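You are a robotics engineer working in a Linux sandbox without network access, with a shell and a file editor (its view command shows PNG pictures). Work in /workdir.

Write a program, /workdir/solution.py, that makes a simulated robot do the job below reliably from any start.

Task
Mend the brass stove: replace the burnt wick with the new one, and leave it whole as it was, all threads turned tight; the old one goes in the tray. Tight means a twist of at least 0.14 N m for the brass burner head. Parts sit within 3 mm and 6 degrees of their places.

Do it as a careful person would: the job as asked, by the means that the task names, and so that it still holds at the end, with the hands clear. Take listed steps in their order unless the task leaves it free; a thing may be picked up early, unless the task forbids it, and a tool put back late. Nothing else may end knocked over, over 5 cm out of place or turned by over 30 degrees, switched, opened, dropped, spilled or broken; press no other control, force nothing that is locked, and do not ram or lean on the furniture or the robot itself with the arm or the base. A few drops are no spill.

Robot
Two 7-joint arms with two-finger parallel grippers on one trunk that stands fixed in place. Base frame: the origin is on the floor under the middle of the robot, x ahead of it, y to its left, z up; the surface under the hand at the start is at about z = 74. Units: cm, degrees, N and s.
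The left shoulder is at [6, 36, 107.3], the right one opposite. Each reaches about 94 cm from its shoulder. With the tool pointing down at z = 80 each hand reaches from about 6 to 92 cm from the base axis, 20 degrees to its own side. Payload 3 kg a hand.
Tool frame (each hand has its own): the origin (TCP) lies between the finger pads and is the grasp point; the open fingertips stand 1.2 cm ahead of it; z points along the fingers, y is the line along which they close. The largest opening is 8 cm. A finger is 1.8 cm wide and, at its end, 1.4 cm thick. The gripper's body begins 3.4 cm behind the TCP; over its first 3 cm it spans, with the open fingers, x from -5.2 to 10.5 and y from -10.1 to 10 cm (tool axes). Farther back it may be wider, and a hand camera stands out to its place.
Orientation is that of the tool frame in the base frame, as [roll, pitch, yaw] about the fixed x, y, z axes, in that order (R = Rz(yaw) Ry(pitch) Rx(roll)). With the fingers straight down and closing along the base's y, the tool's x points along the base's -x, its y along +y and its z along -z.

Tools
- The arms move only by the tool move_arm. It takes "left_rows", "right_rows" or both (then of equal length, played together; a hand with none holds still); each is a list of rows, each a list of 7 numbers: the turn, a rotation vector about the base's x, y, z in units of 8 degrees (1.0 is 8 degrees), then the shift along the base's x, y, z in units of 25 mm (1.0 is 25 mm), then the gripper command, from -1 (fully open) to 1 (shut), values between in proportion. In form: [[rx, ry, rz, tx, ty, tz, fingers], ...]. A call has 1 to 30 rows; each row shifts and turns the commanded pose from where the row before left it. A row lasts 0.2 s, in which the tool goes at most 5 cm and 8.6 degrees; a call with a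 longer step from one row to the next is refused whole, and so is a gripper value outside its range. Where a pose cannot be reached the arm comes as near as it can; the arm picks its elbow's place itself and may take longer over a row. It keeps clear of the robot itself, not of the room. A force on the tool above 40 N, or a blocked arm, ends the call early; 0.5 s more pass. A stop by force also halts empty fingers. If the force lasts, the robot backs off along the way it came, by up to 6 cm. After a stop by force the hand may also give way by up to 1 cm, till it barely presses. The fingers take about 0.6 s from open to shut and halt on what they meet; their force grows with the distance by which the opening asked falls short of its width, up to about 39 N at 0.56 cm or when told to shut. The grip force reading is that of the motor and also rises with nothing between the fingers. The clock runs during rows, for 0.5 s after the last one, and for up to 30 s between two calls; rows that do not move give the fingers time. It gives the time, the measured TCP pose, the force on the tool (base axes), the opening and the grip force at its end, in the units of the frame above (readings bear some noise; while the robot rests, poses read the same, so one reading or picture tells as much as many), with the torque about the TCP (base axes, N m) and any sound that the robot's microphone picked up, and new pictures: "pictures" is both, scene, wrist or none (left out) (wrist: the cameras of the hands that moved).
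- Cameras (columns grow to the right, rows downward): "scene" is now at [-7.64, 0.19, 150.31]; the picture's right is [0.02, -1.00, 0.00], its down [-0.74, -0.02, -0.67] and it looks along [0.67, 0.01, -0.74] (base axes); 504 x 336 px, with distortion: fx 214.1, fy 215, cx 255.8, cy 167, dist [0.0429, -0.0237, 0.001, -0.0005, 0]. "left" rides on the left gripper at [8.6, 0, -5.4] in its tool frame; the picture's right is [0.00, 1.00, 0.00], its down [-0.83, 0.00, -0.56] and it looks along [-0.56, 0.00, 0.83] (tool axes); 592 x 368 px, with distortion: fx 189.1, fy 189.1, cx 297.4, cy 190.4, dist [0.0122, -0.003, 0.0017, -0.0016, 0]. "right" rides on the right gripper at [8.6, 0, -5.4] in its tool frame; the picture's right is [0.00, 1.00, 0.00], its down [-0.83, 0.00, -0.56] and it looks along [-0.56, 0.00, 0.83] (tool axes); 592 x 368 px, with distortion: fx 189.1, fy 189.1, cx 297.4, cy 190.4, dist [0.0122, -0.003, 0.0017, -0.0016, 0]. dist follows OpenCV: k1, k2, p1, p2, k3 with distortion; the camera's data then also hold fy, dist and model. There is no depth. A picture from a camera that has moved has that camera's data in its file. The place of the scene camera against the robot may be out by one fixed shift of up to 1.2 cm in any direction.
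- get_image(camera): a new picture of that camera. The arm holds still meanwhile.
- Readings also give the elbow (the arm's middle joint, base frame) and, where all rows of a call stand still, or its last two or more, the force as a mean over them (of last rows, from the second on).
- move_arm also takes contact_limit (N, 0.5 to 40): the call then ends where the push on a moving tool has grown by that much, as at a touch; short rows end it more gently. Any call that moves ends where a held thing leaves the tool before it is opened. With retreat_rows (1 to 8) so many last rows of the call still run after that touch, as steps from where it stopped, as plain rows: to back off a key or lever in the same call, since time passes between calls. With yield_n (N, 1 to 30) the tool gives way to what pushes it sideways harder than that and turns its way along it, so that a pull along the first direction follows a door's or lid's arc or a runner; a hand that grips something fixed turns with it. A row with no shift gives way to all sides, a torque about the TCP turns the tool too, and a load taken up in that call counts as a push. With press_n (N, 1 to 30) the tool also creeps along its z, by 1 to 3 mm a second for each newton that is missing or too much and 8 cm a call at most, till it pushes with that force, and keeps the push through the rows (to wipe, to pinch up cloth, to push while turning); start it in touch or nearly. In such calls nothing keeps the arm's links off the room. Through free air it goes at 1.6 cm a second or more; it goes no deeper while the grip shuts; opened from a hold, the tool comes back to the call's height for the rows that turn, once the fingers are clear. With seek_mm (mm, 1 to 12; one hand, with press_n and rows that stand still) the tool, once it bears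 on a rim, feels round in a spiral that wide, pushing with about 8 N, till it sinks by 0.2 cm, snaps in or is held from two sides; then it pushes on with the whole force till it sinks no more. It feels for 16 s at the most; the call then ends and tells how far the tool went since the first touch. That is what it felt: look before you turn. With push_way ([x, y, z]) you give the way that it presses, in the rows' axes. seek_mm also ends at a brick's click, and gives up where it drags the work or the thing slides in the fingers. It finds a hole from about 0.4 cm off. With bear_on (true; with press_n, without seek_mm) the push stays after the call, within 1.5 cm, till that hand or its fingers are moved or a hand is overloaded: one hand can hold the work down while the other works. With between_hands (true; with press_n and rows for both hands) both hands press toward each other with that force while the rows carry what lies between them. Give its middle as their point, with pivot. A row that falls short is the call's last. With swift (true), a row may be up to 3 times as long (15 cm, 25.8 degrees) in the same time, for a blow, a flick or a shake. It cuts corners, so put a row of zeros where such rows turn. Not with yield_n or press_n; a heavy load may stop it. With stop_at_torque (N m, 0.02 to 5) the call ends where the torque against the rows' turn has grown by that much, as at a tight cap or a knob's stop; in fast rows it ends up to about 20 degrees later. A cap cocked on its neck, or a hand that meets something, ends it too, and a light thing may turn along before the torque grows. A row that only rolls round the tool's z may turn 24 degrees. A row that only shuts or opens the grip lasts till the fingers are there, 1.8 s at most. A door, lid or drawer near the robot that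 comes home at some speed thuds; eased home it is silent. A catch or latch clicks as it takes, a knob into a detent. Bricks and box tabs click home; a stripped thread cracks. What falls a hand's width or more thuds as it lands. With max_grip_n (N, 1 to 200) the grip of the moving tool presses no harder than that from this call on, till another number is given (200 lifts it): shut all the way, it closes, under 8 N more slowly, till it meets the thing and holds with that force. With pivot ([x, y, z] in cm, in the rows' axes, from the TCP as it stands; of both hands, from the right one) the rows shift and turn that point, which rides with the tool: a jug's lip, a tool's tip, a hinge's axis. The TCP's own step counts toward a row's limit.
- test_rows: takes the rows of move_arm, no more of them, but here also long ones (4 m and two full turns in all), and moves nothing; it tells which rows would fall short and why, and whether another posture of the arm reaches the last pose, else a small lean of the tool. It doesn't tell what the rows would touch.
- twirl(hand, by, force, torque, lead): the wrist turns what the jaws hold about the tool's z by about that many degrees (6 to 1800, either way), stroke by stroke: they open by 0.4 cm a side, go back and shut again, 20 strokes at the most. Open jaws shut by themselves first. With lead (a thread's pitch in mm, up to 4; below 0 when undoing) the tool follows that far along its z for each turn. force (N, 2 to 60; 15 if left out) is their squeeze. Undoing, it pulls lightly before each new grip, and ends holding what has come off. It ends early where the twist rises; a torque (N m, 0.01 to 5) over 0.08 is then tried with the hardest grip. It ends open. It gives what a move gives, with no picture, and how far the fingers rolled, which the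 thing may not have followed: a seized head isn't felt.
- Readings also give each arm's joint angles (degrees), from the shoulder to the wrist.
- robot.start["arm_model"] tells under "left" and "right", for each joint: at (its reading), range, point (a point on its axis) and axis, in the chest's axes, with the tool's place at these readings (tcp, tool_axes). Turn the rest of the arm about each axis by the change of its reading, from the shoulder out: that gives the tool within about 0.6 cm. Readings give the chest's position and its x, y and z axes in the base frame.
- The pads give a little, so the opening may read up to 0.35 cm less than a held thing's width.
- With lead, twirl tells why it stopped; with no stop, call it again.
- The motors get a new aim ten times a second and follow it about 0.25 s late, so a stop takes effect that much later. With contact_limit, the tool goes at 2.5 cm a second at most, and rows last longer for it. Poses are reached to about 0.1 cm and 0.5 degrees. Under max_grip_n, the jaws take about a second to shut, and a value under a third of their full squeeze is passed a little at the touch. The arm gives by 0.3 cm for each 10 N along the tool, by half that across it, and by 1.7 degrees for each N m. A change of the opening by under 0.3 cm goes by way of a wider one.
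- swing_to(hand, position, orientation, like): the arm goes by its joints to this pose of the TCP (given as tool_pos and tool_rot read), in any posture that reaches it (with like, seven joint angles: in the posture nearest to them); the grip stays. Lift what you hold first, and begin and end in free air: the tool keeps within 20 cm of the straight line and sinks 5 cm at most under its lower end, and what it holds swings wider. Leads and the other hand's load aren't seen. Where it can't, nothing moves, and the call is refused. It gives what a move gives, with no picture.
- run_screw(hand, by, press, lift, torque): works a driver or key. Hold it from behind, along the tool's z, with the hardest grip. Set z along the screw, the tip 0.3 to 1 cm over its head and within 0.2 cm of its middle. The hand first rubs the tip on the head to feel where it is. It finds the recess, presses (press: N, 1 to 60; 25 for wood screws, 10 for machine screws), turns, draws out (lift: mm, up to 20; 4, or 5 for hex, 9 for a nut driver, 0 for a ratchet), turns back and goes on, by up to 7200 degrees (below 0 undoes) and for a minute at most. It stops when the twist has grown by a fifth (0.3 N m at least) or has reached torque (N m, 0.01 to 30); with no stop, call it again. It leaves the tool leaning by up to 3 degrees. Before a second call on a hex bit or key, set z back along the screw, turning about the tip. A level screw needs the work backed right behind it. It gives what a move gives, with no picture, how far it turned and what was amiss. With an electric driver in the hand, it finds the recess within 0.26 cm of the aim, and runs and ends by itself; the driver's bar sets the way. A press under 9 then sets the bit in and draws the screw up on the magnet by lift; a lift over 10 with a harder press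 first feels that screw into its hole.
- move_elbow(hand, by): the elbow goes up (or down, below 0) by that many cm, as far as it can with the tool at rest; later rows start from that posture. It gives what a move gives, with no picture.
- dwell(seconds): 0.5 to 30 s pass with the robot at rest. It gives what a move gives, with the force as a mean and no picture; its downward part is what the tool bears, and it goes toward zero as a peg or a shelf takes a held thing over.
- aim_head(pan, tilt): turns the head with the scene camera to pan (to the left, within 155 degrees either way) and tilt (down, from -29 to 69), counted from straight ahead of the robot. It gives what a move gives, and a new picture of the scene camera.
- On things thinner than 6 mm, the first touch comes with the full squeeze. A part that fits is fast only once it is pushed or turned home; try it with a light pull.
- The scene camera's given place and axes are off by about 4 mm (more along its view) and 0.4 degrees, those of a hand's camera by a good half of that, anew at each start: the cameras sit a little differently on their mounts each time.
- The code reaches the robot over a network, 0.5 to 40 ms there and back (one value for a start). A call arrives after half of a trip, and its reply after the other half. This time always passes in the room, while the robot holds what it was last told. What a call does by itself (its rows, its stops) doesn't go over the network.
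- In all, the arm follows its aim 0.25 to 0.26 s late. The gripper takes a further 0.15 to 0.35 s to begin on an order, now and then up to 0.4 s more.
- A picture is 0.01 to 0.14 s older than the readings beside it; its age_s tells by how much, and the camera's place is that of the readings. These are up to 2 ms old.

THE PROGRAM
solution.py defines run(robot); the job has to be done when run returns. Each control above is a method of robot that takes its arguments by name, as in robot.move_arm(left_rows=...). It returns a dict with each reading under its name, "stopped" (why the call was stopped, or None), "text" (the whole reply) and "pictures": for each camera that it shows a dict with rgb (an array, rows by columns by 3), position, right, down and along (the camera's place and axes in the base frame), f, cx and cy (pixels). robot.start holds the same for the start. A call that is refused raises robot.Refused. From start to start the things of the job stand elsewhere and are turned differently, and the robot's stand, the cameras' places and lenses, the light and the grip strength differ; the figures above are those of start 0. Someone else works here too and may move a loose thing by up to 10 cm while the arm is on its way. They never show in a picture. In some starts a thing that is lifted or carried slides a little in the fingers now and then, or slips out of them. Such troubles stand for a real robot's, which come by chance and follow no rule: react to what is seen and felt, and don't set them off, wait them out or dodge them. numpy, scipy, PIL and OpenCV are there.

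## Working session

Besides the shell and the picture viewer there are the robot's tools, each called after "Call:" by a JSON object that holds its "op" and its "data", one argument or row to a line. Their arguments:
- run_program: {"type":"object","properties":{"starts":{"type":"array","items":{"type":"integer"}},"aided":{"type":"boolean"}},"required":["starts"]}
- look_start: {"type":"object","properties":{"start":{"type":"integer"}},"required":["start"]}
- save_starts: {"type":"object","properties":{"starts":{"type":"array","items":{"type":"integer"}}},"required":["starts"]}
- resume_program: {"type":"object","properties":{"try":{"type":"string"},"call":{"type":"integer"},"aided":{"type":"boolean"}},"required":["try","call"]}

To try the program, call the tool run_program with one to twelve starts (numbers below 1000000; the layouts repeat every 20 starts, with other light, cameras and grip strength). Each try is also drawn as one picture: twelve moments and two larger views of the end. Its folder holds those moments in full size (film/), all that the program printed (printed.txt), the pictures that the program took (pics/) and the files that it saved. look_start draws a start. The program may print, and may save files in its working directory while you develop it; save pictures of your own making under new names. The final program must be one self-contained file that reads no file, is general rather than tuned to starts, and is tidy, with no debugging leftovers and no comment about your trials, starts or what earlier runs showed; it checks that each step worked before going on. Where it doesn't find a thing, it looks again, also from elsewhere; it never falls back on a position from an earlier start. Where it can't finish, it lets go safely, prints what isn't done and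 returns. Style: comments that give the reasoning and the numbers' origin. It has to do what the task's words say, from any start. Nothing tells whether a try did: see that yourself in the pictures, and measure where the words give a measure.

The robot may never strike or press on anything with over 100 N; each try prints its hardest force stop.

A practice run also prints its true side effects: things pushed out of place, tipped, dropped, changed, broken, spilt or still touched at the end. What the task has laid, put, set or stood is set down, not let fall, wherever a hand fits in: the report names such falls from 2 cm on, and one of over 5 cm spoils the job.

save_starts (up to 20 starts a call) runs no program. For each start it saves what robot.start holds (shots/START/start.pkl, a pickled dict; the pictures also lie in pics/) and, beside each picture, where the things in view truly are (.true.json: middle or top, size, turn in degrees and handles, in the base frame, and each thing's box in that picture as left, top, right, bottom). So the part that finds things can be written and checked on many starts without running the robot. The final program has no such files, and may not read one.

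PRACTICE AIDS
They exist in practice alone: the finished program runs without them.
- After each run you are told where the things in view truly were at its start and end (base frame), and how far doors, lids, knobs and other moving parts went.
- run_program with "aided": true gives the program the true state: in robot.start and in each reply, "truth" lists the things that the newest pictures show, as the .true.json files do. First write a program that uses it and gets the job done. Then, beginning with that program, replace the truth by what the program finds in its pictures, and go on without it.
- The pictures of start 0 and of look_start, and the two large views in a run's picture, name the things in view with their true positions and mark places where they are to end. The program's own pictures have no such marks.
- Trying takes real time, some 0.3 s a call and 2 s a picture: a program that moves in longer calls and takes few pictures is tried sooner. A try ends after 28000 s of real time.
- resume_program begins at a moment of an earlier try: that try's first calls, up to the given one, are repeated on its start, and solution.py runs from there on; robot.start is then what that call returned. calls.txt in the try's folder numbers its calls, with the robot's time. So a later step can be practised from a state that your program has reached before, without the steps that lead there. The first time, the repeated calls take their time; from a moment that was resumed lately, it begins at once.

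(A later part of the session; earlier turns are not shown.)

```bash
cd /workdir && cat src/e_bench.py
```

```text
# ---------------------------------------------------------------- the bench

MARGIN = 2.0  # kept all round on the way; covers the arm's rounding of corners and a part's sliding
STRAY = 10  # how far someone else may move a thing
CELL = 0.5  # of the table's map
ROCKS_BACK = 20  # a part let go this near to a tilt that it rests at rocks over to that tilt
GRIP_LEANS = (0, 7, 13, 20, LEANS[1], -15, -30, LEANS[0])


def disc(diameter):
    return cv2.getStructuringElement(cv2.MORPH_ELLIPSE, (round(diameter / CELL) | 1,) * 2)


def landing(part, grasp):
    """The lean that sets a part so held down as near to upright as it will lie: (cost, lean).

    The cost is the tilt that it comes to rest at, plus how far it has to rock.
    """
    leans = np.arange(-72, 73) if part.shape is REST else np.arange(LEANS[0], LEANS[1] + 1)  # that is held high up
    x, _, z = grasp[:3, 2]
    tilts = np.degrees(np.arccos(np.clip(-x * np.sin(np.radians(leans)) - z * np.cos(np.radians(leans)), -1, 1)))
    off = np.abs(tilts[:, None] - part.rests)
    costs = (np.where(off < ROCKS_BACK, part.rests, 200) + off).min(1) + 0.01 * np.abs(leans)
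    return costs.min(), leans[costs.argmin()]


def round_grips(part, by_ends):
    """Grips on a round part, with the fingers closing level: the plain one first, then at its waist."""
    axis, tilt = part.pose[:3, 2], tilt_of(part.pose)
    for yaw in heading(axis) + np.array([0, 180]) if 12 < tilt < 168 else range(0, 360, 15):
        square = np.degrees(np.arctan2(-axis @ level(yaw), axis[2]))  # the lean along the part's axis
        if LEANS[0] <= square <= LEANS[1]:
            yield 0, stance(carry(part.pose, part.hold), yaw, square), part.width
        for lean, up in itertools.product(GRIP_LEANS, (0, 0.25, 0.5, 0.75, 1)):
            cost = 3 * up + 0.05 * abs(lean)
            yield 15 + cost, stance(carry(part.pose, part.waist) + up * Z, yaw, lean), part.width
            if by_ends and abs(tilt - 90) < 12 and up < 0.6:  # to get it out of a corner
                yield 40 + cost, stance(part.middle + up * Z, yaw + 90, lean), np.ptp(part.shape.cloud[:, 2])


def askew_grips(part):
    """Grips at any yaw, just good enough to fetch a lying part out from beside the tank."""
    for yaw in range(0, 360, 15):
        across = level(yaw + 90)
        spread = (part.cloud - part.middle) @ across
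        middle = part.middle + across * (spread.max() + spread.min()) / 2
        for lean, up in itertools.product(GRIP_LEANS, (0, 0.3, 0.6)):
            yield 3 * up + 2 * np.ptp(spread) + 0.02 * abs(lean), stance(middle + up * Z, yaw, lean), np.ptp(spread)


def rest_grips(rest):
    holds = [(rest.hold, 0, rest.width, 0)] + [(*hold, flip) for hold in FALLEN_REST_HOLDS for flip in (0, 180)]
    for third, (place, angle, width, flip) in itertools.product(THIRDS, holds):
        goal = stance_of(rest.pose @ third @ frame(place, angle * Y) @ frame(turn=flip * Z) @ DOWN)
        if np.hypot(*goal[4:]) < 50:
            yield 15 * (angle > 0) + 0.1 * angle, goal, width


class Bench:
    """What is known of the table and its things, and the planning of moves among them."""

    def __init__(self):
        self.mat = TABLE
        self.parts = make_parts()
        self.rest, self.outer, self.inner, self.head, self.burnt, self.fresh = self.parts
        self.fresh.lose()
        self.tight = True
        self.tank = Body(TANK, None, ("brass", "rust"))
        self.board = Body(BOARD, None, ("wood",))
        self.tray = Body(TRAY, None, ("red",))
        self.cells = self.bare = self.room = self.table = None
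        self.clutter = np.zeros((0, 3))
        self.snags = np.zeros((0, 3))  # where something unseen was felt

    @property
    def axis(self):
        return self.tank.pose[:3, 3]

    def put_stove(self, pose):
        for body in (self.tank, *[part for part in self.parts if part.seated]):
            body.pose, body.lost = pose, False

    def bodies(self, *but):
        return [body for body in (self.tank, self.tray, *self.parts) if body.pose is not None and body not in but]

    def around(self, place, *but):
        """The bodies near enough to hide something at that place."""
        return [body for body in self.bodies(*but) if apart(body.middle, place) < body.shape.radius + 12]

    def lookalikes(self, part):
        return [body for body in self.bodies(part) if set(body.colours) & set(part.colours)]

    def ground(self, points):
        """The height of the table, the board or the tray's floor under these points."""
        heights = np.full(len(points), self.mat)
        for body, top in ((self.board, BOARD_HEIGHT), (self.tray, TRAY_FLOOR)):
            heights[body.distance(points * [1, 1, 0] + (self.mat + top / 2) * Z) < 0] = self.mat + top
        return heights

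    def settled(self, part, pose):
        """That pose of the part, tipped to the nearest tilt it rests at, with its foot on the surface."""
        middle, tilt = carry(pose, part.shape.middle), tilt_of(pose)
        tip = min(np.subtract(part.rests, tilt), key=abs)
        body = Body(part.shape, about(middle, tip * level(heading(pose[:3, 2]) + 90)) @ pose)
        return frame((self.ground(middle[None])[0] - body.foot) * Z) @ body.pose

    def in_tray(self, part):
        return abs(self.ground(part.middle[None])[0] - self.mat - TRAY_FLOOR) < 0.01

    def off_stove(self, part):
        return apart(part.middle, self.axis) > 7.5 and not part.seated

    def in_the_way(self, part):
        """The pot rest is tall enough to meet the gripper's housing (14.6 round the TCP) at the burner."""
        return not self.off_stove(part) or part is self.rest and apart(part.middle, self.axis) < 25

    def loose_besides(self, part):
        return [other for other in self.parts if other is not part and not other.seated and not self.in_tray(other)]

    def neighbour(self, part):
        """A loose part near enough to keep the fingers from that one or, like the pot rest, the housing."""
        return next((other for other in self.loose_besides(part)
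                     if apart(other.cloud, part.middle).min() < (13 if other is self.rest else 4.5)), None)

    def doubt(self, hand):
        """The hand has met something, so all that may have been moved into its way is to be looked for."""
        place = hand.pose[:3, 3]
        self.snags = np.r_[self.snags, [[*place[:2], self.mat]]]
        for body in self.bodies(hand.load, *[part for part in self.parts if part.seated]):
            if apart(body.cloud, place).min() < STRAY + (14 if body is self.rest else 4):  # housing or fingers
                body.lose()

    def in_place(self, part):
        """Whether it sits where it belongs, with a margin on the task's 3 mm and 6 degrees."""
        miss = part.middle - carry(self.tank.pose, part.shape.middle)
        if part is self.head and not self.tight:
            miss[2] -= np.clip(miss[2], 0, THREAD)
        return np.linalg.norm(miss) < 0.25 and tilt_of(part.pose) < 5

    # ------------------------------------------------------------ the map

    def chart(self, views):
        """Lays a map round the stove and finds the board, the tray and the bare mat on it."""
        self.cells = (grid(CELL, 40, 70) + [self.axis[0] + 10, self.axis[1] - 10, self.mat]).reshape(161, 281, 3)
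        self.bare = np.zeros(self.cells.shape[:2], np.uint8)
        self.find_box(self.board, views, self.mat + BOARD_HEIGHT, self.mat + BOARD_HEIGHT)
        self.note_mat(views)
        self.find_tray(views)

    def note_mat(self, views):
        """Where any one view sees the mat, nothing unknown stands on it."""
        self.bare |= votes(views, self.cells.reshape(-1, 3), ("mat",))[0].reshape(self.bare.shape) > 0.5
        bare = cv2.morphologyEx(cv2.morphologyEx(self.bare, cv2.MORPH_CLOSE, disc(1)), cv2.MORPH_OPEN, disc(2))
        self.room = CELL * cv2.distanceTransform(np.pad(bare, 1), cv2.DIST_L2, 5)[1:-1, 1:-1]
        # Anything broad behind the board, or not seen, is taken to rise like the leaflet there:
        # 27 high, leaning back by 24 degrees or more.
        beyond = self.cells[..., 0] > self.board.cloud[:, 0].max() + 1
        clutter = cv2.morphologyEx((1 - bare) * beyond, cv2.MORPH_OPEN, disc(5))
        rim = self.cells[clutter > cv2.erode(clutter, disc(1))][::2]
        self.clutter = (rim[:, None] + np.arange(1, 28, 2)[:, None] * [0.45, 0, 1]).reshape(-1, 3)
        table = cv2.fillConvexPoly(0 * bare, cv2.convexHull(cv2.findNonZero(bare)), 1)
        self.table = cv2.erode(table * (1 - clutter), disc(2)) > 0

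    def find_tray(self, views):
        self.find_box(self.tray, views, self.mat + 2.2, self.mat)

    def find_box(self, body, views, rim, height):
        """Places the board or the tray on the largest patch of its colour at its rim's height."""
        cells = self.cells.reshape(-1, 3) + (rim - self.mat) * Z
        hits, seen = votes(views, cells, body.colours, [self.tank])
        under_stove = (apart(cells, self.axis) < 9) & (body is self.board)
        mask = np.uint8((hits > np.maximum(0.5, 0.45 * seen)) | under_stove).reshape(self.cells.shape[:2])
        count, labels, stats, _ = cv2.connectedComponentsWithStats(cv2.morphologyEx(mask, cv2.MORPH_OPEN, disc(2)))
        if count > 1:
            patch = self.cells[labels == 1 + stats[1:, cv2.CC_STAT_AREA].argmax()]
            middle, sides, angle = cv2.minAreaRect(np.float32(patch[:, :2]))
            if np.allclose(sorted(sides), np.ptp(body.shape.cloud, axis=0)[:2], rtol=0.25):
                body.pose = frame((*middle, height), wrap(angle + 90 * (sides[0] > sides[1]), 180) * Z)
                fit(body, views, [0.5, 0.5, 0, 0, 0, 3], [self.tank])
                body.lost = False
                return
        raise Mishap(f"no {body.colours[0]} thing of the right size is in view")

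    def hiding_places(self):
        """Where a loose part's middle can be: just over the table, the board or the tank."""
        flat = self.cells[self.table]
        flat = flat[apart(np.abs(flat), np.abs(RIGHT_SHOULDER)) < 88]  # as far as a leaning hand gets
        flat[:, 2] = self.ground(flat) + 1.1
        high = grid(CELL, 7, 7, 5) + self.axis + 9.5 * Z
        gap = self.tank.distance(high)
        return np.r_[flat[self.tank.distance(flat) > 0.5], high[(gap > 0.4) & ((gap < 1.5) | (apart(high, self.axis) < 2))]]

    # ------------------------------------------------------------ keeping clear

    def obstacles(self, *but):
        return np.concatenate([self.clutter, self.snags, *[body.cloud for body in self.bodies(*but)]])

    def clearances(self, hand, stance_, opening, obstacles, loaded=True):
        """How far the gripper and its load are from the surfaces, and from the things on them."""
        tool = pose_of(stance_)
        moving = [Body(gripper(round(opening, 1), True), tool)]
        if hand.load and loaded:
            moving.append(Body(hand.load.shape, tool @ hand.grasp))
        points = np.concatenate([body.cloud for body in moving])
        surface = points[:, 2].min() - self.mat
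        if self.board.pose is not None:
            surface = min(surface, self.board.distance(points).min())
        return surface, min(body.distance(obstacles).min(initial=99) for body in moving)

    def lifted(self, hand, stance_, opening, obstacles):
        """The stance raised until it is clear, also of any stray small part, and kept within reach."""
        while stance_[2] < self.mat + 45:
            stance_ = hand.drawn_in(stance_)
            surface, things = self.clearances(hand, stance_, opening, obstacles)
            lack = MARGIN - min(surface - 2, things)
            if lack <= 0:
                break
            stance_[2] += max(lack, 0.4)
        return stance_

    def route(self, hand, goals, opening):
        """Straight up, across in plan no higher than needed (so a slip falls little), straight down."""
        line = [hand.aim]
        for goal in goals:
            count = int(max(apart(goal, line[-1]) / 2.8, np.abs(goal - line[-1])[3:].sum() / 8)) + 1
            line += list(np.linspace(line[-1], goal, count + 1)[1:])
        obstacles = self.obstacles(hand.load)
        line = np.array([self.lifted(hand, stance_, opening, obstacles) for stance_ in line])
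        heights = np.max([line[:, 2], np.r_[line[1:, 2], 0], np.r_[0, line[:-1, 2]]], 0)
        line[:, 2] = np.minimum(np.maximum.accumulate(heights), np.maximum.accumulate(heights[::-1])[::-1])
        return [*line, goals[-1]]

    def can_lower(self, hand, goal, opening, obstacles, margin):
        """Whether the open gripper can come down to that stance, at last along its fingers, within reach."""
        if not (hand.may_reach(goal) and hand.may_reach(behind(goal, HOVER))):
            return False
        for way in (0, 1, 2.5, HOVER, 7, 10, 14):
            stance_ = above(behind(goal, min(way, HOVER)), max(0, way - HOVER))
            surface, things = self.clearances(hand, stance_, opening, obstacles, loaded=False)
            if surface < 0.1 or things < margin:
                return False
        return hand.reaches(goal)

    def can_seat(self, hand, goal):
        """Whether the part, as it lies in the fingers, can be put on the stove with the tool there."""
        fingers = Body(gripper(round(hand.opening, 1), True), pose_of(goal))
        upright = np.abs(goal[4:]).max() < (5 if hand.load is self.head else 20)  # the head has to be turned
        return upright and fingers.distance(self.obstacles(hand.load)).min() > -0.15 and hand.reaches(goal)

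    def doorway(self, stance_):
        """The pot rest need not clear the burner: along one leg's heading, the others pass beside it."""
        way = wrap(heading(self.tank.pose[:3, 0]) + 90, 120) - 90
        return stance_ + [*12 * level(way), 0, 0, 0]

    # ------------------------------------------------------------ grips and places

    def grips(self, part, askew=False):
        """Ways to take the part, as (cost, stance, width), counting how well it can then be set down.

        A lean at the grip and the opposite one at setting down turn a fallen part upright.
        """
        if askew:
            return [] if part is self.rest else list(askew_grips(part))
        ways = rest_grips(part) if part is self.rest else round_grips(part, part in (self.outer, self.inner))
        return [(cost + landing(part, squared(part, pose_of(goal)))[0] + 0.02 * abs(goal[3]), goal, width)
                for cost, goal, width in ways]

    def choose_grip(self, hand, part, askew):
        """The best grip that is clear and in reach, as (stance, width, gap); a spent one comes last."""
        def rank(way):
            return way[0] + 100 * sum(np.all(np.abs(way[1] - spent) < [1, 1, 1, 20, 10, 10])
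                                      for spent in part.spent_grips)

        ways = sorted(self.grips(part, askew), key=rank)
        if part.seated:  # the plain grip is made to fit there
            return next(((goal, width, part.gap) for _, goal, width in ways if hand.reaches(goal)), None)
        obstacles = self.obstacles(part)
        for margin, play in ((0.6, 1.7), (0.1, 1.0)):
            for _, goal, width in ways:
                if self.can_lower(hand, goal, width + play, obstacles, margin):
                    return goal, width, width + play
        return None

    def resting(self, hand, spot, yaw):
        """The stance that lets the held part down on that spot."""
        goal = stance((0, 0, 0), yaw, landing(hand.load, hand.grasp)[1])
        part = Body(hand.load.shape, pose_of(goal) @ hand.grasp)
        fingers = Body(gripper(round(hand.opening, 1), True), pose_of(goal))
        goal[:3] = spot - [*part.middle[:2], min(part.foot, fingers.foot - 0.15)]
        return goal

    def choose_spot(self, hand, near):
        """A place on the bare mat for the held part, as close to `near` as leaves room to work."""
        part = hand.load
        upright = landing(part, hand.grasp)[0] < ROCKS_BACK
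        half = np.ptp(part.shape.cloud[:, 0]) / 2
        spots = self.cells[::4, ::4][self.room[::4, ::4] > half + 2.5]
        spots = spots[apart(spots, hand.shoulder) < 76]
        for other in self.loose_besides(part) if part is self.rest else ():
            spots = spots[apart(spots, other.middle) > half + 14]
        obstacles = self.obstacles(part)
        # One that is not yet upright must be taken again with the hand leaning, which needs more room.
        room = half + (5 if upright else 12)
        # Better where the right hand, which does the fitting, reaches it, and away from what may have moved.
        costs = apart(spots, near) + 100 * (apart(spots, RIGHT_SHOULDER) > 76) * (part is not self.burnt)
        for body in self.bodies(part):
            costs += 5 * body.lost * np.clip(body.shape.radius + STRAY + 8 - apart(spots, body.middle), 0, None)
        # After a grip that did not serve, the next is tried somewhere else and from another side.
        for spent in part.spent_grips:
            costs += 50 * (apart(spots, spent) < half + 3)
        yaws = np.roll([np.clip(hand.aim[3], -45, 135), 90, 0, 45, -45, 135, 180], -len(part.spent_grips))
        for spot in spots[np.argsort(costs)]:
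            if apart(obstacles, spot).min() > room:
                for yaw in yaws:
                    goal = self.resting(hand, spot, yaw)
                    if (self.can_lower(hand, goal, hand.opening + 1.7, obstacles, 1)
                            and (upright or self.can_right(hand, goal, obstacles))):
                        return spot, yaw
        raise Stuck(f"there is no room to set the {part.name} down")

    def can_right(self, hand, goal, obstacles):
        """Whether the held part, let go there, can be taken again in a way that rights it further."""
        part = copy.copy(hand.load)
        part.pose = self.settled(part, pose_of(goal) @ hand.grasp)
        now = landing(part, hand.grasp)[0]
        return any(landing(part, squared(part, pose_of(grip)))[0] < now - 25
                   and self.can_lower(hand, grip, width + 1.7, obstacles, 0.6) for _, grip, width in self.grips(part))
```

```bash
cd /workdir && cat src/f_watch.py
```

```text
# ---------------------------------------------------------------- finding things

# Camera stations as (yaw, lean, distance). Circling the stove shows how the camera sits on the hand.
ORBIT = ((0, 0, 19), (80, 0, 19), (160, 0, 19), (160, -30, 24), (80, -30, 19), (0, -30, 19), (0, 25, 24))
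# Views from above as (x, y from the stove, yaw): the usual round, and a wider one to look again.
ROUNDS = (((0, 14, 0), (0, -8, 90), (0, -8, 170), (5, -48, 130), (0, -36, 0)),
          ((5, -52, 40), (5, -30, 150), (8, -5, -40), (0, 28, 120), (5, 28, 0)))
LEVEL = [0.5, 0.5, 0, 0, 0, 5]  # the freedom of a thing that stands on a level surface
RISING = [0, 0, 0.3, 0, 0, 0]
FREE = [1, 1, 1, 20, 20, 20]
STILL = np.zeros((1, 3))


def attitudes(shape, middle, tilts):
    """Poses with the shape's middle at that point and its axis at these tilts."""
    return [frame(middle) @ turn @ frame(-shape.middle) for turn in tilted(tilts, 25)]


def open_end_is_down(cap_, views):
    """A cap's outline is the same either way up, but its flat top is smoothly lit and its hollow is not.

    ln(brightness) strays from a plane by under 0.03 over closed ends and by 0.08 or more over open ones.
    """
    spots = grid(cap_.width / 24, 2, 2)
    spots = spots[apart(spots, (0, 0)) < 0.36 * cap_.width]
    plane, heights, evidence = spots + Z, cap_.shape.cloud[:, 2], 0
    for height, sign in ((heights.min(), -1), (heights.max(), 1)):
        end = carry(cap_.pose, spots + height * Z)
        for view in views:
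            facing = sign * cap_.pose[:3, 2] @ unit(view.eye - end.mean(0))
            if facing > 0.3 and sample(view.open, view.project(end)).min() > 0.5:
                light = sample(view.tint, view.project(end))[:, 2]
                stray = np.std(light - plane @ np.linalg.lstsq(plane, light, rcond=None)[0])
                evidence += sign * facing * np.clip(np.log(0.05 / stray), -1, 1)
    return evidence >= 0


def turned_over(part):
    return part.pose @ about(part.shape.middle, 180 * X)


class Watch:
    """Moves the hands about the bench and keeps what is known of it up to date."""

    def __init__(self, robot):
        self.bench = Bench()
        self.right, self.left = Hand(robot, "right"), Hand(robot, "left")
        self.hand = self.left  # the one at work; the other waits at its home
        self.first_views = []

    def travel(self, *goals, gap=None, look=False):
        """Goes round all that is known; the fingers change their opening only once they are clear."""
        hand = self.hand
        path = self.bench.route(hand, goals, max(hand.opening, hand.gap, gap or 0))
        if gap not in (None, hand.gap) and path[0][2] > hand.aim[2] + 0.5:
            hand.move([path.pop(0)])
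        hand.move(path, gap, look=look)
        return hand.view() if look else None

    def use(self, hand):
        if hand is not self.hand:
            self.travel(self.hand.home)
            self.hand = hand
            if not hand.calibrated and not self.bench.tank.lost:
                self.measure_stove()

    def unwind(self):
        """An arm that has gone round at the shoulder (joints 1 and 3) soon meets a joint's end."""
        if not self.hand.load and np.abs(self.hand.reading("joint angles")[[0, 2]]).max() > 95:
            with contextlib.suppress(OutOfReach):
                self.travel(self.hand.home)
            self.hand.swing_home()

    def view_of(self, target, yaw, lean, distance):
        """A picture with the camera aimed at the target, or from as near to there as the arm gets."""
        hand = self.hand
        goal = stance((0, 0, 0), np.clip(yaw, *hand.yaws(target) + [10, -10]), lean)
        goal[:3] = target - carry(pose_of(goal) @ CAMERA, distance * Z)
        self.unwind()
        with contextlib.suppress(OutOfReach):
            for _ in range(12):
                goal = self.bench.lifted(hand, goal, 8, self.bench.obstacles(hand.load))
                if hand.reaches(goal):
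                    return self.travel(goal, gap=None if hand.load else 8, look=True)
                goal[:3] += 3 * level(heading([56, -20 * hand.mirror] - goal[:2]))  # to where all is easy
        return hand.look()

    def views_round(self, body, place, yaws, lean, distance):
        views = [self.view_of(place, yaw * self.hand.mirror, lean, distance + 2 * body.shape.radius) for yaw in yaws]
        self.bench.note_mat(views)
        return views

    def overview(self, stations):
        self.use(self.right)
        return [self.view_of(self.bench.axis + [x, y, 0], yaw, -20, 34) for x, y, yaw in stations]

    def survey(self):
        """Maps the table. A second call adds views from elsewhere."""
        self.first_views += self.overview(ROUNDS[bool(self.first_views)])
        self.bench.chart(self.first_views)

    # ------------------------------------------------------------ the tray

    def find_tray(self):
        """Looks round its last place and, if the hand is free, then over the whole table."""
        bench = self.bench
        views = self.views_round(bench.tray, bench.tray.middle, (0, 70, 140), -10, 12)
        with contextlib.suppress(Mishap):
            bench.find_tray(views)
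        if bench.tray.lost and not self.hand.load:
            bench.find_tray([view for stations in ROUNDS for view in self.overview(stations)])

    def sight_tray(self, view):
        """Measures the tray again near where it was. Its outline scores over 1, and its floor is all red."""
        bench, tray = self.bench, self.bench.tray
        score = best_fit(tray, [tray.pose], [view], grid(0.15, 1.5, 1.5), LEVEL, bench.around(tray.middle, tray))
        hits, seen = votes([view], carry(tray.pose, grid(0.5, 3.5, 4.5) + TRAY_FLOOR * Z), tray.colours, [bench.burnt])
        if score < 0.8 or hits.sum() < 0.7 * seen.sum():
            tray.lose()
            raise Mishap("the tray is not where it was")

    # ------------------------------------------------------------ the stove

    def core(self):
        """The tank joined with the parts that sit on it without play, and those parts."""
        bench = self.bench
        parts = [part for part in (bench.burnt, bench.fresh, *[bench.head] * bench.tight) if part.seated]
        return Body(joined(TANK, *[part.shape for part in parts]), bench.tank.pose), parts

    def find_stove(self):
        bench = self.bench
        self.use(self.right)
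        shape = joined(TANK, *[part.shape for part in bench.parts if part.seated])
        foot = bench.mat + BOARD_HEIGHT
        places = grid(1, 30, 50) + [60, 0, foot + 4]
        for x, y, yaw in ((58, -8, 0), (50, -30, 0), (50, 15, 0), (55, -8, 90)):
            view = self.view_of(np.array([x, y, foot]), yaw, -10, 43)
            hits, _ = votes([view], places, ("brass",), blur=3)
            for place in peaks(places, hits, 0.25, 3, 10):
                stove = Body(shape, None)
                height = foot if bench.board.lost else bench.ground(place[None])[0]
                poses = [frame((*place[:2], height), turn * Z) for turn in range(0, 360, 15)]
                if best_fit(stove, poses, [view], grid(0.4, 3.6, 3.6), LEVEL, blur=1.5) > 0.75:
                    bench.put_stove(stove.pose)
                    return self.measure_stove()
        raise Stuck("the stove is nowhere to be seen")

    def orbit(self, stations):
        return [self.view_of(self.bench.axis + 12.5 * Z, yaw * self.hand.mirror, *rest) for yaw, *rest in stations]

    def measure_stove(self):
        bench, hand = self.bench, self.hand
        if hand.mat_tint is None:
            self.view_of(bench.axis, 0, -10, 43)
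        bench.tank.lose()
        views = self.orbit(ORBIT)
        if not hand.calibrated:
            self.calibrate(views)
        self.sight_stove(views, turns=(0, 120, 240))

    def calibrate(self, views):
        """Fits the camera's seat on the hand and the stove's place together."""
        bench = self.bench
        # The pot rest's thin, dark lines make the best mark while it is on.
        mark = Body(REST, bench.tank.pose) if bench.rest.seated else self.core()[0]
        first = not self.right.calibrated  # the table's height is measured once
        sweep(mark, views, grid(0.25, 1, 1, 1.5 * first), blur=1.5)
        for _ in range(2):
            quality = fit(mark, views, [1, 1, first, 0, 0, 5], with_mount=True)
        if quality < 0.4:
            raise Mishap("the stove's outline does not fit its pictures")
        self.hand.calibrated = True
        bench.mat = mark.pose[2, 3] - BOARD_HEIGHT
        bench.put_stove(mark.pose)

    def sight_stove(self, views, turns=(0,)):
        """Measures the stove again near where it was."""
        bench = self.bench
        core, parts = self.core()
        others = bench.around(bench.axis, bench.tank, *parts)
        poses = [core.pose @ frame(turn=turn * Z) for turn in turns]
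        if best_fit(core, poses, views, grid(0.15, 0.9, 0.9), LEVEL, others) < 0.6:
            bench.tank.lose()
            raise Mishap("the stove is not where it was")
        # What matters most is the burner's axis, so its own edges have the last word.
        burner = Body(joined(BURNER, *[part.shape for part in parts]), core.pose)
        fit(burner, views, [0.05, 0.05, 0, 0, 0, 0], others)
        bench.put_stove(burner.pose)

    # ------------------------------------------------------------ loose parts

    def sight(self, part, views, freedom=LEVEL):
        """Measures a part again near where it was."""
        shifts = grid(0.15, *1.2 * np.sign(freedom[:3]))
        if best_fit(part, [part.pose], views, shifts, freedom, self.bench.around(part.middle, part)) < part.least:
            part.lose()
            raise Mishap(f"the {part.name} is not where it was")

    def sight_load(self, view):
        """Checks how the held part lies now; between the pads it can only swing, and slide by its weight."""
        hand, part = self.hand, self.hand.load
        tool, others = hand.pose, self.bench.around(part.middle, part)
        pinched = part is self.bench.rest  # a spoke sets it less squarely than a broad side does
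        kept, slid = Body(part.shape, None, part.colours), Body(part.shape, None, part.colours)
        score = best_fit(kept, [part.pose], [view], STILL,
                         [0.2, 0.03, 0.02, 1 * pinched, 0.3 + pinched, 1 * pinched], others, axes=tool)
        swings = [about(tool[:3, 3], angle * tool[:3, 1]) @ part.pose for angle in range(-36, 37, 6)]
        downs = unit(np.linspace(-Z, tool[:3, :3] @ hand.lifted_along, 7))  # the hand may have leaned over since
        slides = (np.arange(0, 2.4, 0.1)[:, None, None] * downs).reshape(-1, 3)
        slid_score = best_fit(slid, swings, [view], slides, [0.03, 0.03, 0.2, 1 * pinched, 5, 1 * pinched],
                              others, axes=tool)
        # One picture tells less than the grip did, so that stands unless it clearly fits worse.
        swing = np.linalg.norm(turn_of(slid.pose @ inverse(part.pose)))
        if slid_score > score + 0.15 and (np.linalg.norm(slid.middle - part.middle) > 0.25 or swing > 5):
            part.pose = slid.pose
        elif pinched:
            part.pose = kept.pose
        hand.grasp = inverse(tool) @ part.pose

    def search(self, part):
        """Goes round the likely places, three times at the most."""
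        bench = self.bench
        recognise = self.recognise_rest if part is bench.rest else self.recognise
        for place in (place for _ in range(3) for place in self.likely_places(part)):
            near_left = apart(place, self.right.shoulder) > max(80, apart(place, self.left.shoulder))
            self.use(self.left if near_left else self.right)
            views = self.views_round(part, place, (-30, 50, 130), -15, 12)
            score = recognise(part, views, place)
            if score and part is bench.rest:  # it may have been far out in the pictures
                self.sight(part, views + self.views_round(part, part.middle, (-30, 50, 130), -15, 12), FREE)
            elif 0 < score < 1.5 * part.least:  # a weak match is tried again from closer and lower down
                views += self.views_round(part, part.middle, (170, 90, 10), 5, 9)
                score = recognise(part, views, part.middle)
            if score:
                if part in (bench.outer, bench.inner):
                    self.tell_ends(part, views)
                part.lost, part.seated = False, bench.in_place(part)
                return
        raise Stuck(f"the {part.name} is not to be found within reach")

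    def likely_places(self, part):
        """Where it was last, what has its colour from above and then from elsewhere, and the burner."""
        bench = self.bench
        on_burner = carry(bench.tank.pose, part.shape.middle)
        if part.pose is None:
            yield from self.coloured_places(part, self.first_views)
        elif apart(part.middle, on_burner) < 3:
            yield on_burner
        else:
            yield part.middle * [1, 1, 0] + (bench.ground(part.middle[None])[0] + 0.6 * part.shape.radius) * Z
        if part is bench.rest:  # it is recognised from afar, so a row of places along the table will do
            yield from (bench.axis + [0, y, 5] for y in (-50, -25, 25))
        else:
            for stations in ROUNDS:
                yield from self.coloured_places(part, self.overview(stations))
        yield on_burner

    def coloured_places(self, part, views):
        bench = self.bench
        places = bench.hiding_places()
        scores = blobs(views, places, part, bench.lookalikes(part))
        if part is not bench.fresh:  # what lay on the table from the beginning is something else
            scores -= blobs(self.first_views, places, part).clip(0) * (apart(places, bench.axis) > 7.5)
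        return peaks(places, scores, 0.05, 3, 3)

    def recognise(self, part, views, place):
        """Fits a small part within 3 cm of that place, however it lies. Returns its score, or 0."""
        bench = self.bench
        others = bench.around(place, part)
        points = place + grid(0.25, 3, 3, 2)
        points = points[points[:, 2] > bench.mat + 0.4]
        scores, on_burner = blobs(views, points, part, bench.lookalikes(part)), apart(place, bench.axis) < 3
        if scores.max() < 0.05 and not on_burner:  # there the stove's own colours are in the way
            return 0
        middle = points[scores.argmax()]
        free, lying = Body(part.shape, None, part.colours), Body(part.shape, None, part.colours)
        poses = attitudes(part.shape, middle, np.arange(0, 181 if part is bench.head else 91, 22.5))
        score = best_fit(free, poses + [bench.tank.pose] * int(on_burner), views,
                         grid(0.25, 1, 1, 1.25), FREE, others, blur=1.5)
        # Lying at rest on the surface is likelier than any other way, so that may fit a little worse.
        poses = [bench.settled(part, pose) for pose in (free.pose, *attitudes(part.shape, middle, part.rests))]
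        lying_score = best_fit(lying, poses, views, grid(0.2, 1.2, 1.2), LEVEL, others, count=8)
        best = lying if lying_score > score - 0.1 else free
        overlap = -min(best.foot - bench.mat, *[other.distance(best.cloud).min() for other in (bench.board, *others)])
        ruled_out = sum(apart(best.middle, end) < 2 for end in part.dead_ends) > 1
        if max(score, lying_score) < part.least or overlap > 0.6 or ruled_out:
            return 0
        part.pose = turned_over(best) if part.shape is WICK and tilt_of(best.pose) > 90 else best.pose
        return max(score, lying_score)

    def tell_ends(self, cap_, views):
        """Turns the cap's pose over if its ends have been mixed up; one that lies is looked into."""
        if 50 < tilt_of(cap_.pose) < 130:
            yaws = [stance(cap_.middle, heading(cap_.pose[:3, 2]) + turn)[3] for turn in (0, 180)]
            views = [self.view_of(cap_.middle, yaw, 10, 17) for yaw in yaws]
        if not open_end_is_down(cap_, views):
            cap_.pose = turned_over(cap_)

    def recognise_rest(self, rest, views, place):
        """Finds the pot rest's ring (radius 6.5, at a height of 15.4), then on which side its legs are."""
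        bench = self.bench
        ring = best_ring(views, (*place[:2], bench.mat + 11.2), 6.5, rest.colours)
        poses = [ring @ frame(turn=flip * X) @ frame(-15.4 * Z, spin * Z) for flip in (0, 180) for spin in range(0, 120, 10)]
        poses = [pose for pose in poses if Body(REST, pose).foot > bench.mat - 3] + [bench.tank.pose]
        trial, others = Body(REST, None, rest.colours), bench.around(ring[:3, 3], rest)
        score = best_fit(trial, poses, views, grid(0.35, 0.7, 0.7, 0.7), FREE, others, blur=2)
        if score < rest.least:
            return 0
        rest.pose = trial.pose
        return score
```

```bash
cd /workdir && cat src/g_job.py
```

```text
# ---------------------------------------------------------------- the job

TOUCH = dict(pace=0.16, contact_limit=3)  # six times the force's noise; short rows keep the overrun near 1 mm
STROKE = (-72, 183)  # the wrist's yaws for turning the head: 30 rows of 8.5 degrees
TURNS = 3.6  # the thread takes about three
TWIST = 0.22  # the 0.14 asked for, plus three times the torque's noise
TRIES = 12  # of any one step
# The parts have 1 to 2 mm of play, so after a miss the aim is varied in steps of that size.
NUDGES = [np.zeros(6)] + [np.r_[size * level(way), np.zeros(3)] for size in (0.13, 0.26) for way in (0, 180, 90, 270)]


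class Job(Watch):
    def __init__(self, robot):
        super().__init__(robot)
        self.robot, self.checked = robot, False

    def next_step(self):
        """What is to be done now, judged by what is known of the bench; None when all is done."""
        bench, load = self.bench, self.hand.load
        if load:  # left over from a step that went wrong
            return (self.hand.let_go,) if load.seated else (self.discard if load is bench.burnt else self.park, load)
        if bench.tank.lost:
            return (self.find_stove,)
        if bench.tray.lost:
            return (self.survey,) if bench.tray.pose is None else (self.find_tray,)
        for part in bench.parts:
            if part.lost:
                return self.search, part
        if not bench.off_stove(bench.burnt):
            for part in (bench.rest, bench.outer, bench.inner, bench.head):
                if bench.in_the_way(part):
                    return self.take_off, part
        if not bench.in_tray(bench.burnt):
            return self.discard, bench.burnt
        for part in (bench.fresh, bench.head, bench.inner, bench.outer, bench.rest):
            if not part.seated:
                return self.put_on, part
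            if part is bench.head and not bench.tight:
                return self.tighten, part
        return None if self.checked else (self.check_tray,)

    def work(self):
        tries = collections.Counter()
        while step := self.next_step():
            action, *parts = step
            title = " the ".join([action.__name__.replace("_", " "), *[part.name for part in parts]])
            tries[title] += 1
            if tries[title] > TRIES:
                raise Stuck(f"{TRIES} tries to {title} failed")
            try:
                self.unwind()
                action(*parts)
            except (Mishap, self.robot.Refused) as mishap:
                print(f"Trying to {title}: {mishap}")
                if isinstance(mishap, Bump):
                    self.bench.doubt(self.hand)

    # ------------------------------------------------------------ picking up and setting down

    def grip(self, part, goal, width, gap):
        """Looks from just behind the grip, comes down to where the part is now and shuts the fingers."""
        bench, hand, before = self.bench, self.hand, part.pose
        view = self.travel(behind(goal, HOVER), gap=gap, look=True)
        threaded = part is bench.head and part.seated
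        if part.seated:  # a stroke on the head may have dragged the tank round
            self.sight_stove([view], turns=(0, 7, -7, 15, -15, 30, -30) if threaded else (0,))
        self.sight(part, [view], RISING if threaded else LEVEL)
        if part is bench.rest:
            goal = stance_of(part.pose @ inverse(before) @ pose_of(goal))
        else:
            goal = goal + [*(part.middle - carry(before, part.shape.middle)), 0, 0, 0]
        try:
            hand.sync()
            arrived = hand.move([behind(goal, HOVER - 1), goal], contact_limit=5)
            if (goal - hand.aim)[:3] @ hand.pose[:3, 2] > 0.4:
                raise Bump("the fingers met something on their way down")
            if arrived and np.linalg.norm(goal[:3] - hand.pose[:3, 3]) > 0.17:  # the holds leave 0.2 to spare
                hand.trim()
                hand.move([goal])
            hand.close_on(part, width)
        except Mishap:
            part.lose()
            raise

    def take(self, part, hands=None, may_clear=True):
        """Picks the part up with the first of the hands that has a clear grip on it, square if it can be."""
        for hand, askew in itertools.product(hands or (self.right, self.left), (False, True)):
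            if not any(hand.may_reach(goal) for _, goal, _ in self.bench.grips(part, askew)):
                continue
            self.use(hand)
            if way := self.bench.choose_grip(hand, part, askew):
                part.spent_grips.append(way[0])  # until it has proved good
                self.grip(part, *way)
                if landing(part, hand.grasp)[0] < ROCKS_BACK:
                    part.spent_grips.clear()
                part.seated = False
                hand.move([above(hand.aim, 2.4)], pace=0.6)
                return
        if may_clear and (other := self.bench.neighbour(part)):
            self.take(other, may_clear=False)
            self.park(other)
            raise Mishap(f"the {other.name} had to be moved first")
        part.dead_ends.append(part.middle)
        part.lose()
        raise Mishap(f"there is no way to grip the {part.name} as it lies")

    def hover_over(self, spot, yaw, via=()):
        """Brings the load over the spot, high enough to clear a small part or the tray, and looks."""
        return self.travel(*via, above(self.bench.resting(self.hand, spot, yaw), 4), look=True)

    def set_down(self, spot, yaw, via=()):
        """Lowers the held part until it bears on the surface, lets go and sees that it stays."""
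        bench, hand, part = self.bench, self.hand, self.hand.load
        self.sight_load(self.hover_over(spot, yaw, via))
        goal = bench.resting(hand, spot, yaw)
        spare = Body(gripper(round(hand.opening, 1), True), pose_of(goal)).foot - spot[2]  # under the fingertips
        hand.sync()
        hand.move([above(goal, 1)], pace=0.4, contact_limit=3)
        hand.move([above(goal, -min(0.5, spare - 0.15))], **TOUCH)
        if hand.aim[2] > goal[2] + 0.9 and not hand.askew:
            raise Bump("something is in the way where it was to go")
        if hand.askew or min(abs(rest - tilt_of(part.pose)) for rest in part.rests) > 6:
            part.lose()  # it will rock over, and is to be measured anew
        part.pose = bench.settled(part, part.pose)
        hand.let_go(look=True)
        if not part.lost:
            self.sight(part, [hand.view()])

    def park(self, part):
        """Sets the held part on the mat on this hand's side of the board, the tall pot rest farther off."""
        bench, hand = self.bench, self.hand
        near = bench.axis - [0, hand.mirror * (52 if part is bench.rest else 24), 0]
        near[0] = max(near[0], 58)  # closer in, the wrist cannot lean for a new grip
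        leaving = part is bench.rest and not bench.off_stove(part)
        self.set_down(*bench.choose_spot(hand, near), via=[bench.doorway(hand.aim)] * int(leaving))

    def take_off(self, part):
        if part is self.bench.head and part.seated:
            self.unscrew(part)
        else:
            self.take(part)
        self.park(part)

    # ------------------------------------------------------------ the tray

    def tray_yaw(self, hand):
        """A yaw in reach at which the fingers open along the tray's longer side, or None."""
        tray = self.bench.tray
        yaws = heading(tray.pose[:3, 0]) + np.array([0, 180])
        return next((yaw for yaw in yaws if hand.may_reach(stance(tray.middle + 0.5 * Z, yaw))), None)

    def discard(self, wick):
        """Lays the wick in the tray, or beside it if this hand does not reach in or would have to lean."""
        bench, tray = self.bench, self.bench.tray
        if not self.hand.load:
            self.take(wick, sorted((self.right, self.left), key=lambda hand: self.tray_yaw(hand) is None))
        if tray.lost:
            self.find_tray()
        yaw = self.tray_yaw(self.hand)
        if tray.lost or yaw is None or abs(landing(wick, self.hand.grasp)[1]) > 15:
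            return self.set_down(*bench.choose_spot(self.hand, tray.middle))
        self.sight_tray(self.hover_over(carry(tray.pose, TRAY_FLOOR * Z), yaw))
        self.set_down(carry(tray.pose, TRAY_FLOOR * Z), yaw)

    def check_tray(self):
        bench = self.bench
        self.use(self.right)
        views = [self.view_of(bench.burnt.middle, yaw, 0, 22) for yaw in (0, 60)]
        self.sight_tray(views[-1])
        self.sight(bench.burnt, views)
        self.checked = bench.in_tray(bench.burnt)

    # ------------------------------------------------------------ putting parts on

    def put_on(self, part):
        bench = self.bench
        if part is bench.rest:  # its legs must meet the sockets, and the tank may have been dragged round
            self.use(self.right)
            self.sight_stove(self.orbit(ORBIT[3:6]), turns=range(0, 360, 6))
        self.take(part)
        hand = self.hand
        tank_yaw = heading(bench.tank.pose[:3, 0])
        spin = (wrap(tank_yaw, 120) if part is bench.rest else STROKE[1] if part is bench.head else 0) - tank_yaw

        def goal():
            return hand.bringing(bench.tank.pose @ frame(turn=spin * Z))

        if not bench.can_seat(hand, goal()):  # set down, it will lie better for the next grip
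            return self.park(part)
        entering = part is bench.rest and bench.off_stove(part)
        view = self.travel(*[bench.doorway(goal())] * int(entering), above(goal(), part.entry + 1.2), look=True)
        for nudge in NUDGES:
            self.sight_load(view)
            self.sight_stove([view])
            if not bench.can_seat(hand, goal()):
                raise Mishap("it has shifted too far in the fingers")
            if self.insert(part, goal() + nudge):
                break
            hand.move([above(goal(), part.entry + 1.2)], pace=1, look=True)
            view = hand.view()
        else:
            if part in (bench.inner, bench.outer):  # the only other way for a cap to stand
                hand.grasp = inverse(hand.pose) @ turned_over(part)
            raise Mishap("it does not go into its place")
        part.seated = True
        if part is bench.head:
            return self.tighten(part)
        hand.let_go(look=True)
        views = [hand.view(), self.view_of(bench.axis + part.hold, 90, 0, 17)]
        self.sight_stove(views)
        self.sight(part, views, FREE)
        if not bench.in_place(part):
            part.lose()
            raise Mishap("it is not seen to sit in its place")

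    def insert(self, part, goal):
        """Lowers the part until it bears; True if it went home."""
        hand = self.hand
        for height in (0.9, 0.6, 0.3):
            hand.trim()
            hand.move([above(goal, part.entry + height)], pace=0.5)
        hand.trim()
        # A touch may be a mere rub. The hand gives way to it, so on a chamfer the next is nearer the middle.
        start = goal
        for _ in range(5):
            hand.move([above(start, goal[2] - 0.4 - start[2])], **TOUCH)
            start = hand.aim
            # The nearest false seats are 0.4 too high for a cap, and 0.15 for the head on the stem's tip.
            if hand.pose[2, 3] - goal[2] < (THREAD + 0.1 if part is self.bench.head else 0.25):
                return True
        return False

    # ------------------------------------------------------------ the thread

    def grip_head(self, yaw):
        """Takes hold of the head on the stove; returns how high it stands on its thread."""
        head = self.bench.head
        self.use(self.right)
        self.grip(head, stance(carry(head.pose, head.hold), yaw), head.width, head.gap)
        return head.middle[2] - carry(self.bench.tank.pose, head.shape.middle)[2]

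    def turn_head(self, by, **limits):
        """Turns the held head about its own axis; False if the twist stopped it."""
        hand = self.hand
        hand.sync()
        angles = np.linspace(0, by, int(abs(by) / 8.51) + 2)[1:]
        return hand.move([stance_of(about(hand.load.middle, angle * Z) @ hand.pose) for angle in angles],
                         spin=8.55, **limits)

    def unscrew(self, head):
        """Undoes the head and lifts it. The hand presses down, so the board's friction holds the tank."""
        bench = self.bench
        turned = stroke = extra = 0
        for _ in range(14):
            before = bench.tank.pose
            self.grip_head(STROKE[0])
            dragged = turn_of(bench.tank.pose @ inverse(before))[2]
            turned += stroke - dragged
            if turned > 360 * TURNS and self.lifts_off(head):
                return
            extra = min(10, extra + 5 * (dragged > 10))
            # A short, hard-pressed stroke breaks it loose; after that it runs freely.
            stroke, press = (STROKE[1] - STROKE[0], 8 + extra) if turned > 15 else (30, 20 + extra)
            bench.tight = False
            self.hand.move([self.hand.aim] * 3, press_n=press)
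            self.turn_head(stroke, press_n=press)
            self.hand.let_go()
        raise Mishap("the head does not come off")

    def lifts_off(self, head):
        """Raises the head a little, and sets it back if the tank is seen to come along."""
        bench, hand, start = self.bench, self.hand, self.hand.aim
        hand.move([above(start, 0.8)], pace=0.25, look=True)
        tank = Body(TANK, bench.tank.pose)
        sweep(tank, [hand.view()], grid(0.1, z=1), bench.around(bench.axis, bench.tank))
        head.seated = tank.pose[2, 3] > bench.axis[2] + 0.3
        if head.seated:
            hand.move([start], pace=0.25)
        return not head.seated

    def tighten(self, head):
        """Runs the head down until the twist rises, then pulls it tight if it is seen to be home."""
        for _ in range(10):
            if not self.hand.load:
                self.grip_head(STROKE[1])
            snug = not self.turn_head(STROKE[0] - self.hand.aim[3], press_n=10, stop_at_torque=0.1)
            self.hand.let_go()
            if snug:
                self.bench.tight = self.grip_head(90) < THREAD / 2 and self.pull_tight()
                self.hand.let_go()
                if self.bench.tight:
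                    return
        self.unscrew(head)
        raise Mishap("the head's thread did not take")

    def pull_tight(self):
        """The twist grows by about 0.01 a degree, so steps of 2.5 degrees cannot overshoot far."""
        hand = self.hand
        for step in range(24):
            press = 20 if step < 14 else 28  # more, should the tank be slipping
            self.turn_head(-2.5 if step else 0, press_n=press)
            twists = []
            for _ in range(3):
                twists.append(hand.reading("torque")[2])
                if np.mean(twists) < TWIST:
                    break
                hand.move()
            else:
                return True
        return False

    # ------------------------------------------------------------ the end

    def lower_and_let_go(self):
        hand = self.hand
        if hand.load and not hand.load.seated:
            hand.move([above(hand.aim, self.bench.mat - hand.load.foot)], **TOUCH)
        if hand.load:
            hand.let_go()

    def withdraw(self):
        """Leaves nothing in the fingers and the hands clear, whatever may still go wrong."""
        load = self.hand.load
        steps_ = [lambda: self.park(load)] if load and not load.seated else []
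        for step in (*steps_, self.lower_and_let_go, lambda: self.travel(self.hand.home)):
            try:
                step()
            except (Mishap, Stuck, self.robot.Refused) as mishap:
                print(f"Withdrawing: {mishap}")

    def undone(self):
        bench = self.bench
        if bench.tray.pose is None:
            return ["nothing was begun"]
        missing = [f"the {part.name} is not on the stove" for part in bench.parts
                   if part is not bench.burnt and not part.seated]
        binned = not bench.burnt.lost and bench.in_tray(bench.burnt)
        return missing + ["the head is not tight"] * (not bench.tight) + ["the burnt wick is not in the tray"] * (not binned)


def run(robot):
    job = Job(robot)
    try:
        job.work()
        print("The wick is replaced, the stove is whole and tight, and the old wick is in the tray.")
    except Stuck as reason:
        print(f"Stopped, as {reason}. Not done: {'; '.join(job.undone()) or 'the last check'}.")
    finally:
        job.withdraw()
```

```bash
cd /workdir && cat /tmp/tw.py; ls runs | tail -30; python /tmp/tw.py 2>&1 | tail -40
```

```text
import glob,pickle,os,numpy as np
np.set_printoptions(precision=2,suppress=True,linewidth=250)
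mx=[]
for d in sorted(glob.glob('/workdir/runs/02[135-9]*')+glob.glob('/workdir/runs/03*')):
    if not os.path.exists(d+'/log.pkl'): continue
    log=[l for l in pickle.load(open(d+'/log.pkl','rb')) if not isinstance(l[2],str)]
    seq=[]; on=False; snug=[]
    for n,kw,r in log:
        if n!='move_arm' or 'right_rows' not in kw: continue
        rows=np.array(kw['right_rows'])
        if 'stop_at_torque' in kw and r['stopped']: snug.append(r['right_torque'][2])
        if kw.get('press_n',0)>=20 and len(rows)==1 and rows[0,2]<=0.01: on=True; seq.append([r['right_torque'][2]]); continue
        if on and rows[0,6]==1 and np.abs(rows[:,:6]).max()<1e-6: seq[-1].append(r['right_torque'][2])
        else: on=False
    if seq:
        m=[np.mean(s) for s in seq]; mx.append(max(m))
        if max(m)>0.29 or len(m)>12: print(d[14:],'snug',snug,np.array(m),seq[-2:])
print(np.sort(mx))
026_start38
026_start39
026_start40
027_start41
027_start42
027_start43
027_start44
027_start46
027_start47
027_start48
027_start59
028_start49
028_start50
028_start51
028_start52
028_start53
029_start49
029_start50
029_start51
029_start52
029_start54
029_start55
030_start39
030_start56
030_start57
030_start58
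030_start60
030_start61
030_start62
030_start63
021_start13 snug [0.07] [0.   0.11 0.17 0.21 0.18 0.2  0.2  0.37] [[0.2], [0.43, 0.4, 0.34, 0.31]]
021_start16 snug [0.04] [0.03 0.12 0.2  0.18 0.21 0.2  0.21 0.34] [[0.22, 0.21], [0.44, 0.35, 0.29, 0.26]]
021_start18 snug [0.12] [-0.03  0.18  0.2   0.21  0.2   0.21  0.34] [[0.22, 0.2], [0.38, 0.35, 0.34, 0.3]]
021_start26 snug [0.06] [0.   0.17 0.21 0.21 0.19 0.2  0.34] [[0.2], [0.4, 0.37, 0.32, 0.28]]
023_start22 snug [0.05] [0.   0.19 0.19 0.21 0.14 0.22 0.18 0.36] [[0.18], [0.38, 0.39, 0.33, 0.32]]
023_start24 snug [0.14] [0.02 0.17 0.18 0.19 0.18 0.2  0.32] [[0.22, 0.18], [0.41, 0.3, 0.31, 0.24]]
025_start27 snug [0.08] [0.   0.2  0.2  0.2  0.21 0.22 0.38] [[0.28, 0.15], [0.47, 0.36, 0.35, 0.33]]
025_start29 snug [-0.02] [-0.01  0.17  0.16  0.21  0.2   0.18  0.18  0.3 ] [[0.18], [0.34, 0.29, 0.28, 0.28]]
025_start31 snug [0.0] [0.01 0.11 0.06 0.14 0.21 0.19 0.19 0.21 0.21 0.34] [[0.25, 0.2, 0.19], [0.37, 0.35, 0.31, 0.34]]
026_start33 snug [0.06] [0.05 0.17 0.16 0.16 0.19 0.19 0.18 0.29] [[0.18], [0.36, 0.27, 0.27, 0.27]]
026_start35 snug [0.13] [0.02 0.17 0.21 0.14 0.2  0.2  0.4 ] [[0.22, 0.22, 0.15], [0.45, 0.39, 0.4, 0.34]]
026_start37 snug [0.05] [0.03 0.16 0.21 0.2  0.21 0.31] [[0.25, 0.21, 0.17], [0.33, 0.36, 0.3, 0.26]]
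026_start38 snug [0.05] [0.   0.16 0.19 0.21 0.21 0.21 0.2  0.37] [[0.24, 0.2, 0.17], [0.46, 0.35, 0.35, 0.31]]
027_start42 snug [0.06] [0.04 0.18 0.12 0.21 0.17 0.21 0.22 0.39] [[0.23, 0.24, 0.19], [0.45, 0.42, 0.35, 0.33]]
027_start43 snug [0.11] [-0.01  0.16  0.21  0.2   0.18  0.18  0.2   0.1   0.4 ] [[0.1], [0.48, 0.39, 0.37, 0.35]]
027_start44 snug [0.05] [-0.05  0.18  0.21  0.21  0.21  0.22  0.29] [[0.23, 0.2], [0.31, 0.29, 0.31, 0.26]]
027_start48 snug [0.11] [0.01 0.21 0.2  0.2  0.21 0.33] [[0.22, 0.23, 0.19], [0.36, 0.31, 0.33, 0.32]]
028_start53 snug [0.05] [-0.06  0.18  0.16  0.2   0.21  0.21  0.13  0.34] [[0.13], [0.38, 0.34, 0.32, 0.3]]
029_start52 snug [0.1] [0.   0.15 0.16 0.17 0.2  0.22 0.22 0.33] [[0.23, 0.2], [0.38, 0.36, 0.3, 0.27]]
029_start54 snug [0.08] [0.   0.16 0.16 0.13 0.21 0.21 0.21 0.32] [[0.21], [0.38, 0.36, 0.3, 0.25]]
030_start58 snug [0.1] [0.   0.14 0.16 0.21 0.22 0.21 0.35] [[0.24, 0.17], [0.46, 0.37, 0.3, 0.28]]
030_start61 snug [0.05] [0.01 0.18 0.18 0.21 0.21 0.2  0.21 0.3 ] [[0.25, 0.18], [0.37, 0.3, 0.29, 0.24]]
[0.2  0.2  0.21 0.21 0.21 0.21 0.22 0.22 0.22 0.22 0.23 0.23 0.23 0.24 0.24 0.24 0.24 0.25 0.25 0.25 0.27 0.27 0.27 0.28 0.28 0.28 0.28 0.29 0.29 0.3  0.3  0.31 0.32 0.32 0.33 0.33 0.34 0.34 0.34 0.34 0.34 0.35 0.36 0.37 0.37 0.38 0.39 0.4  0.4 ]
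```

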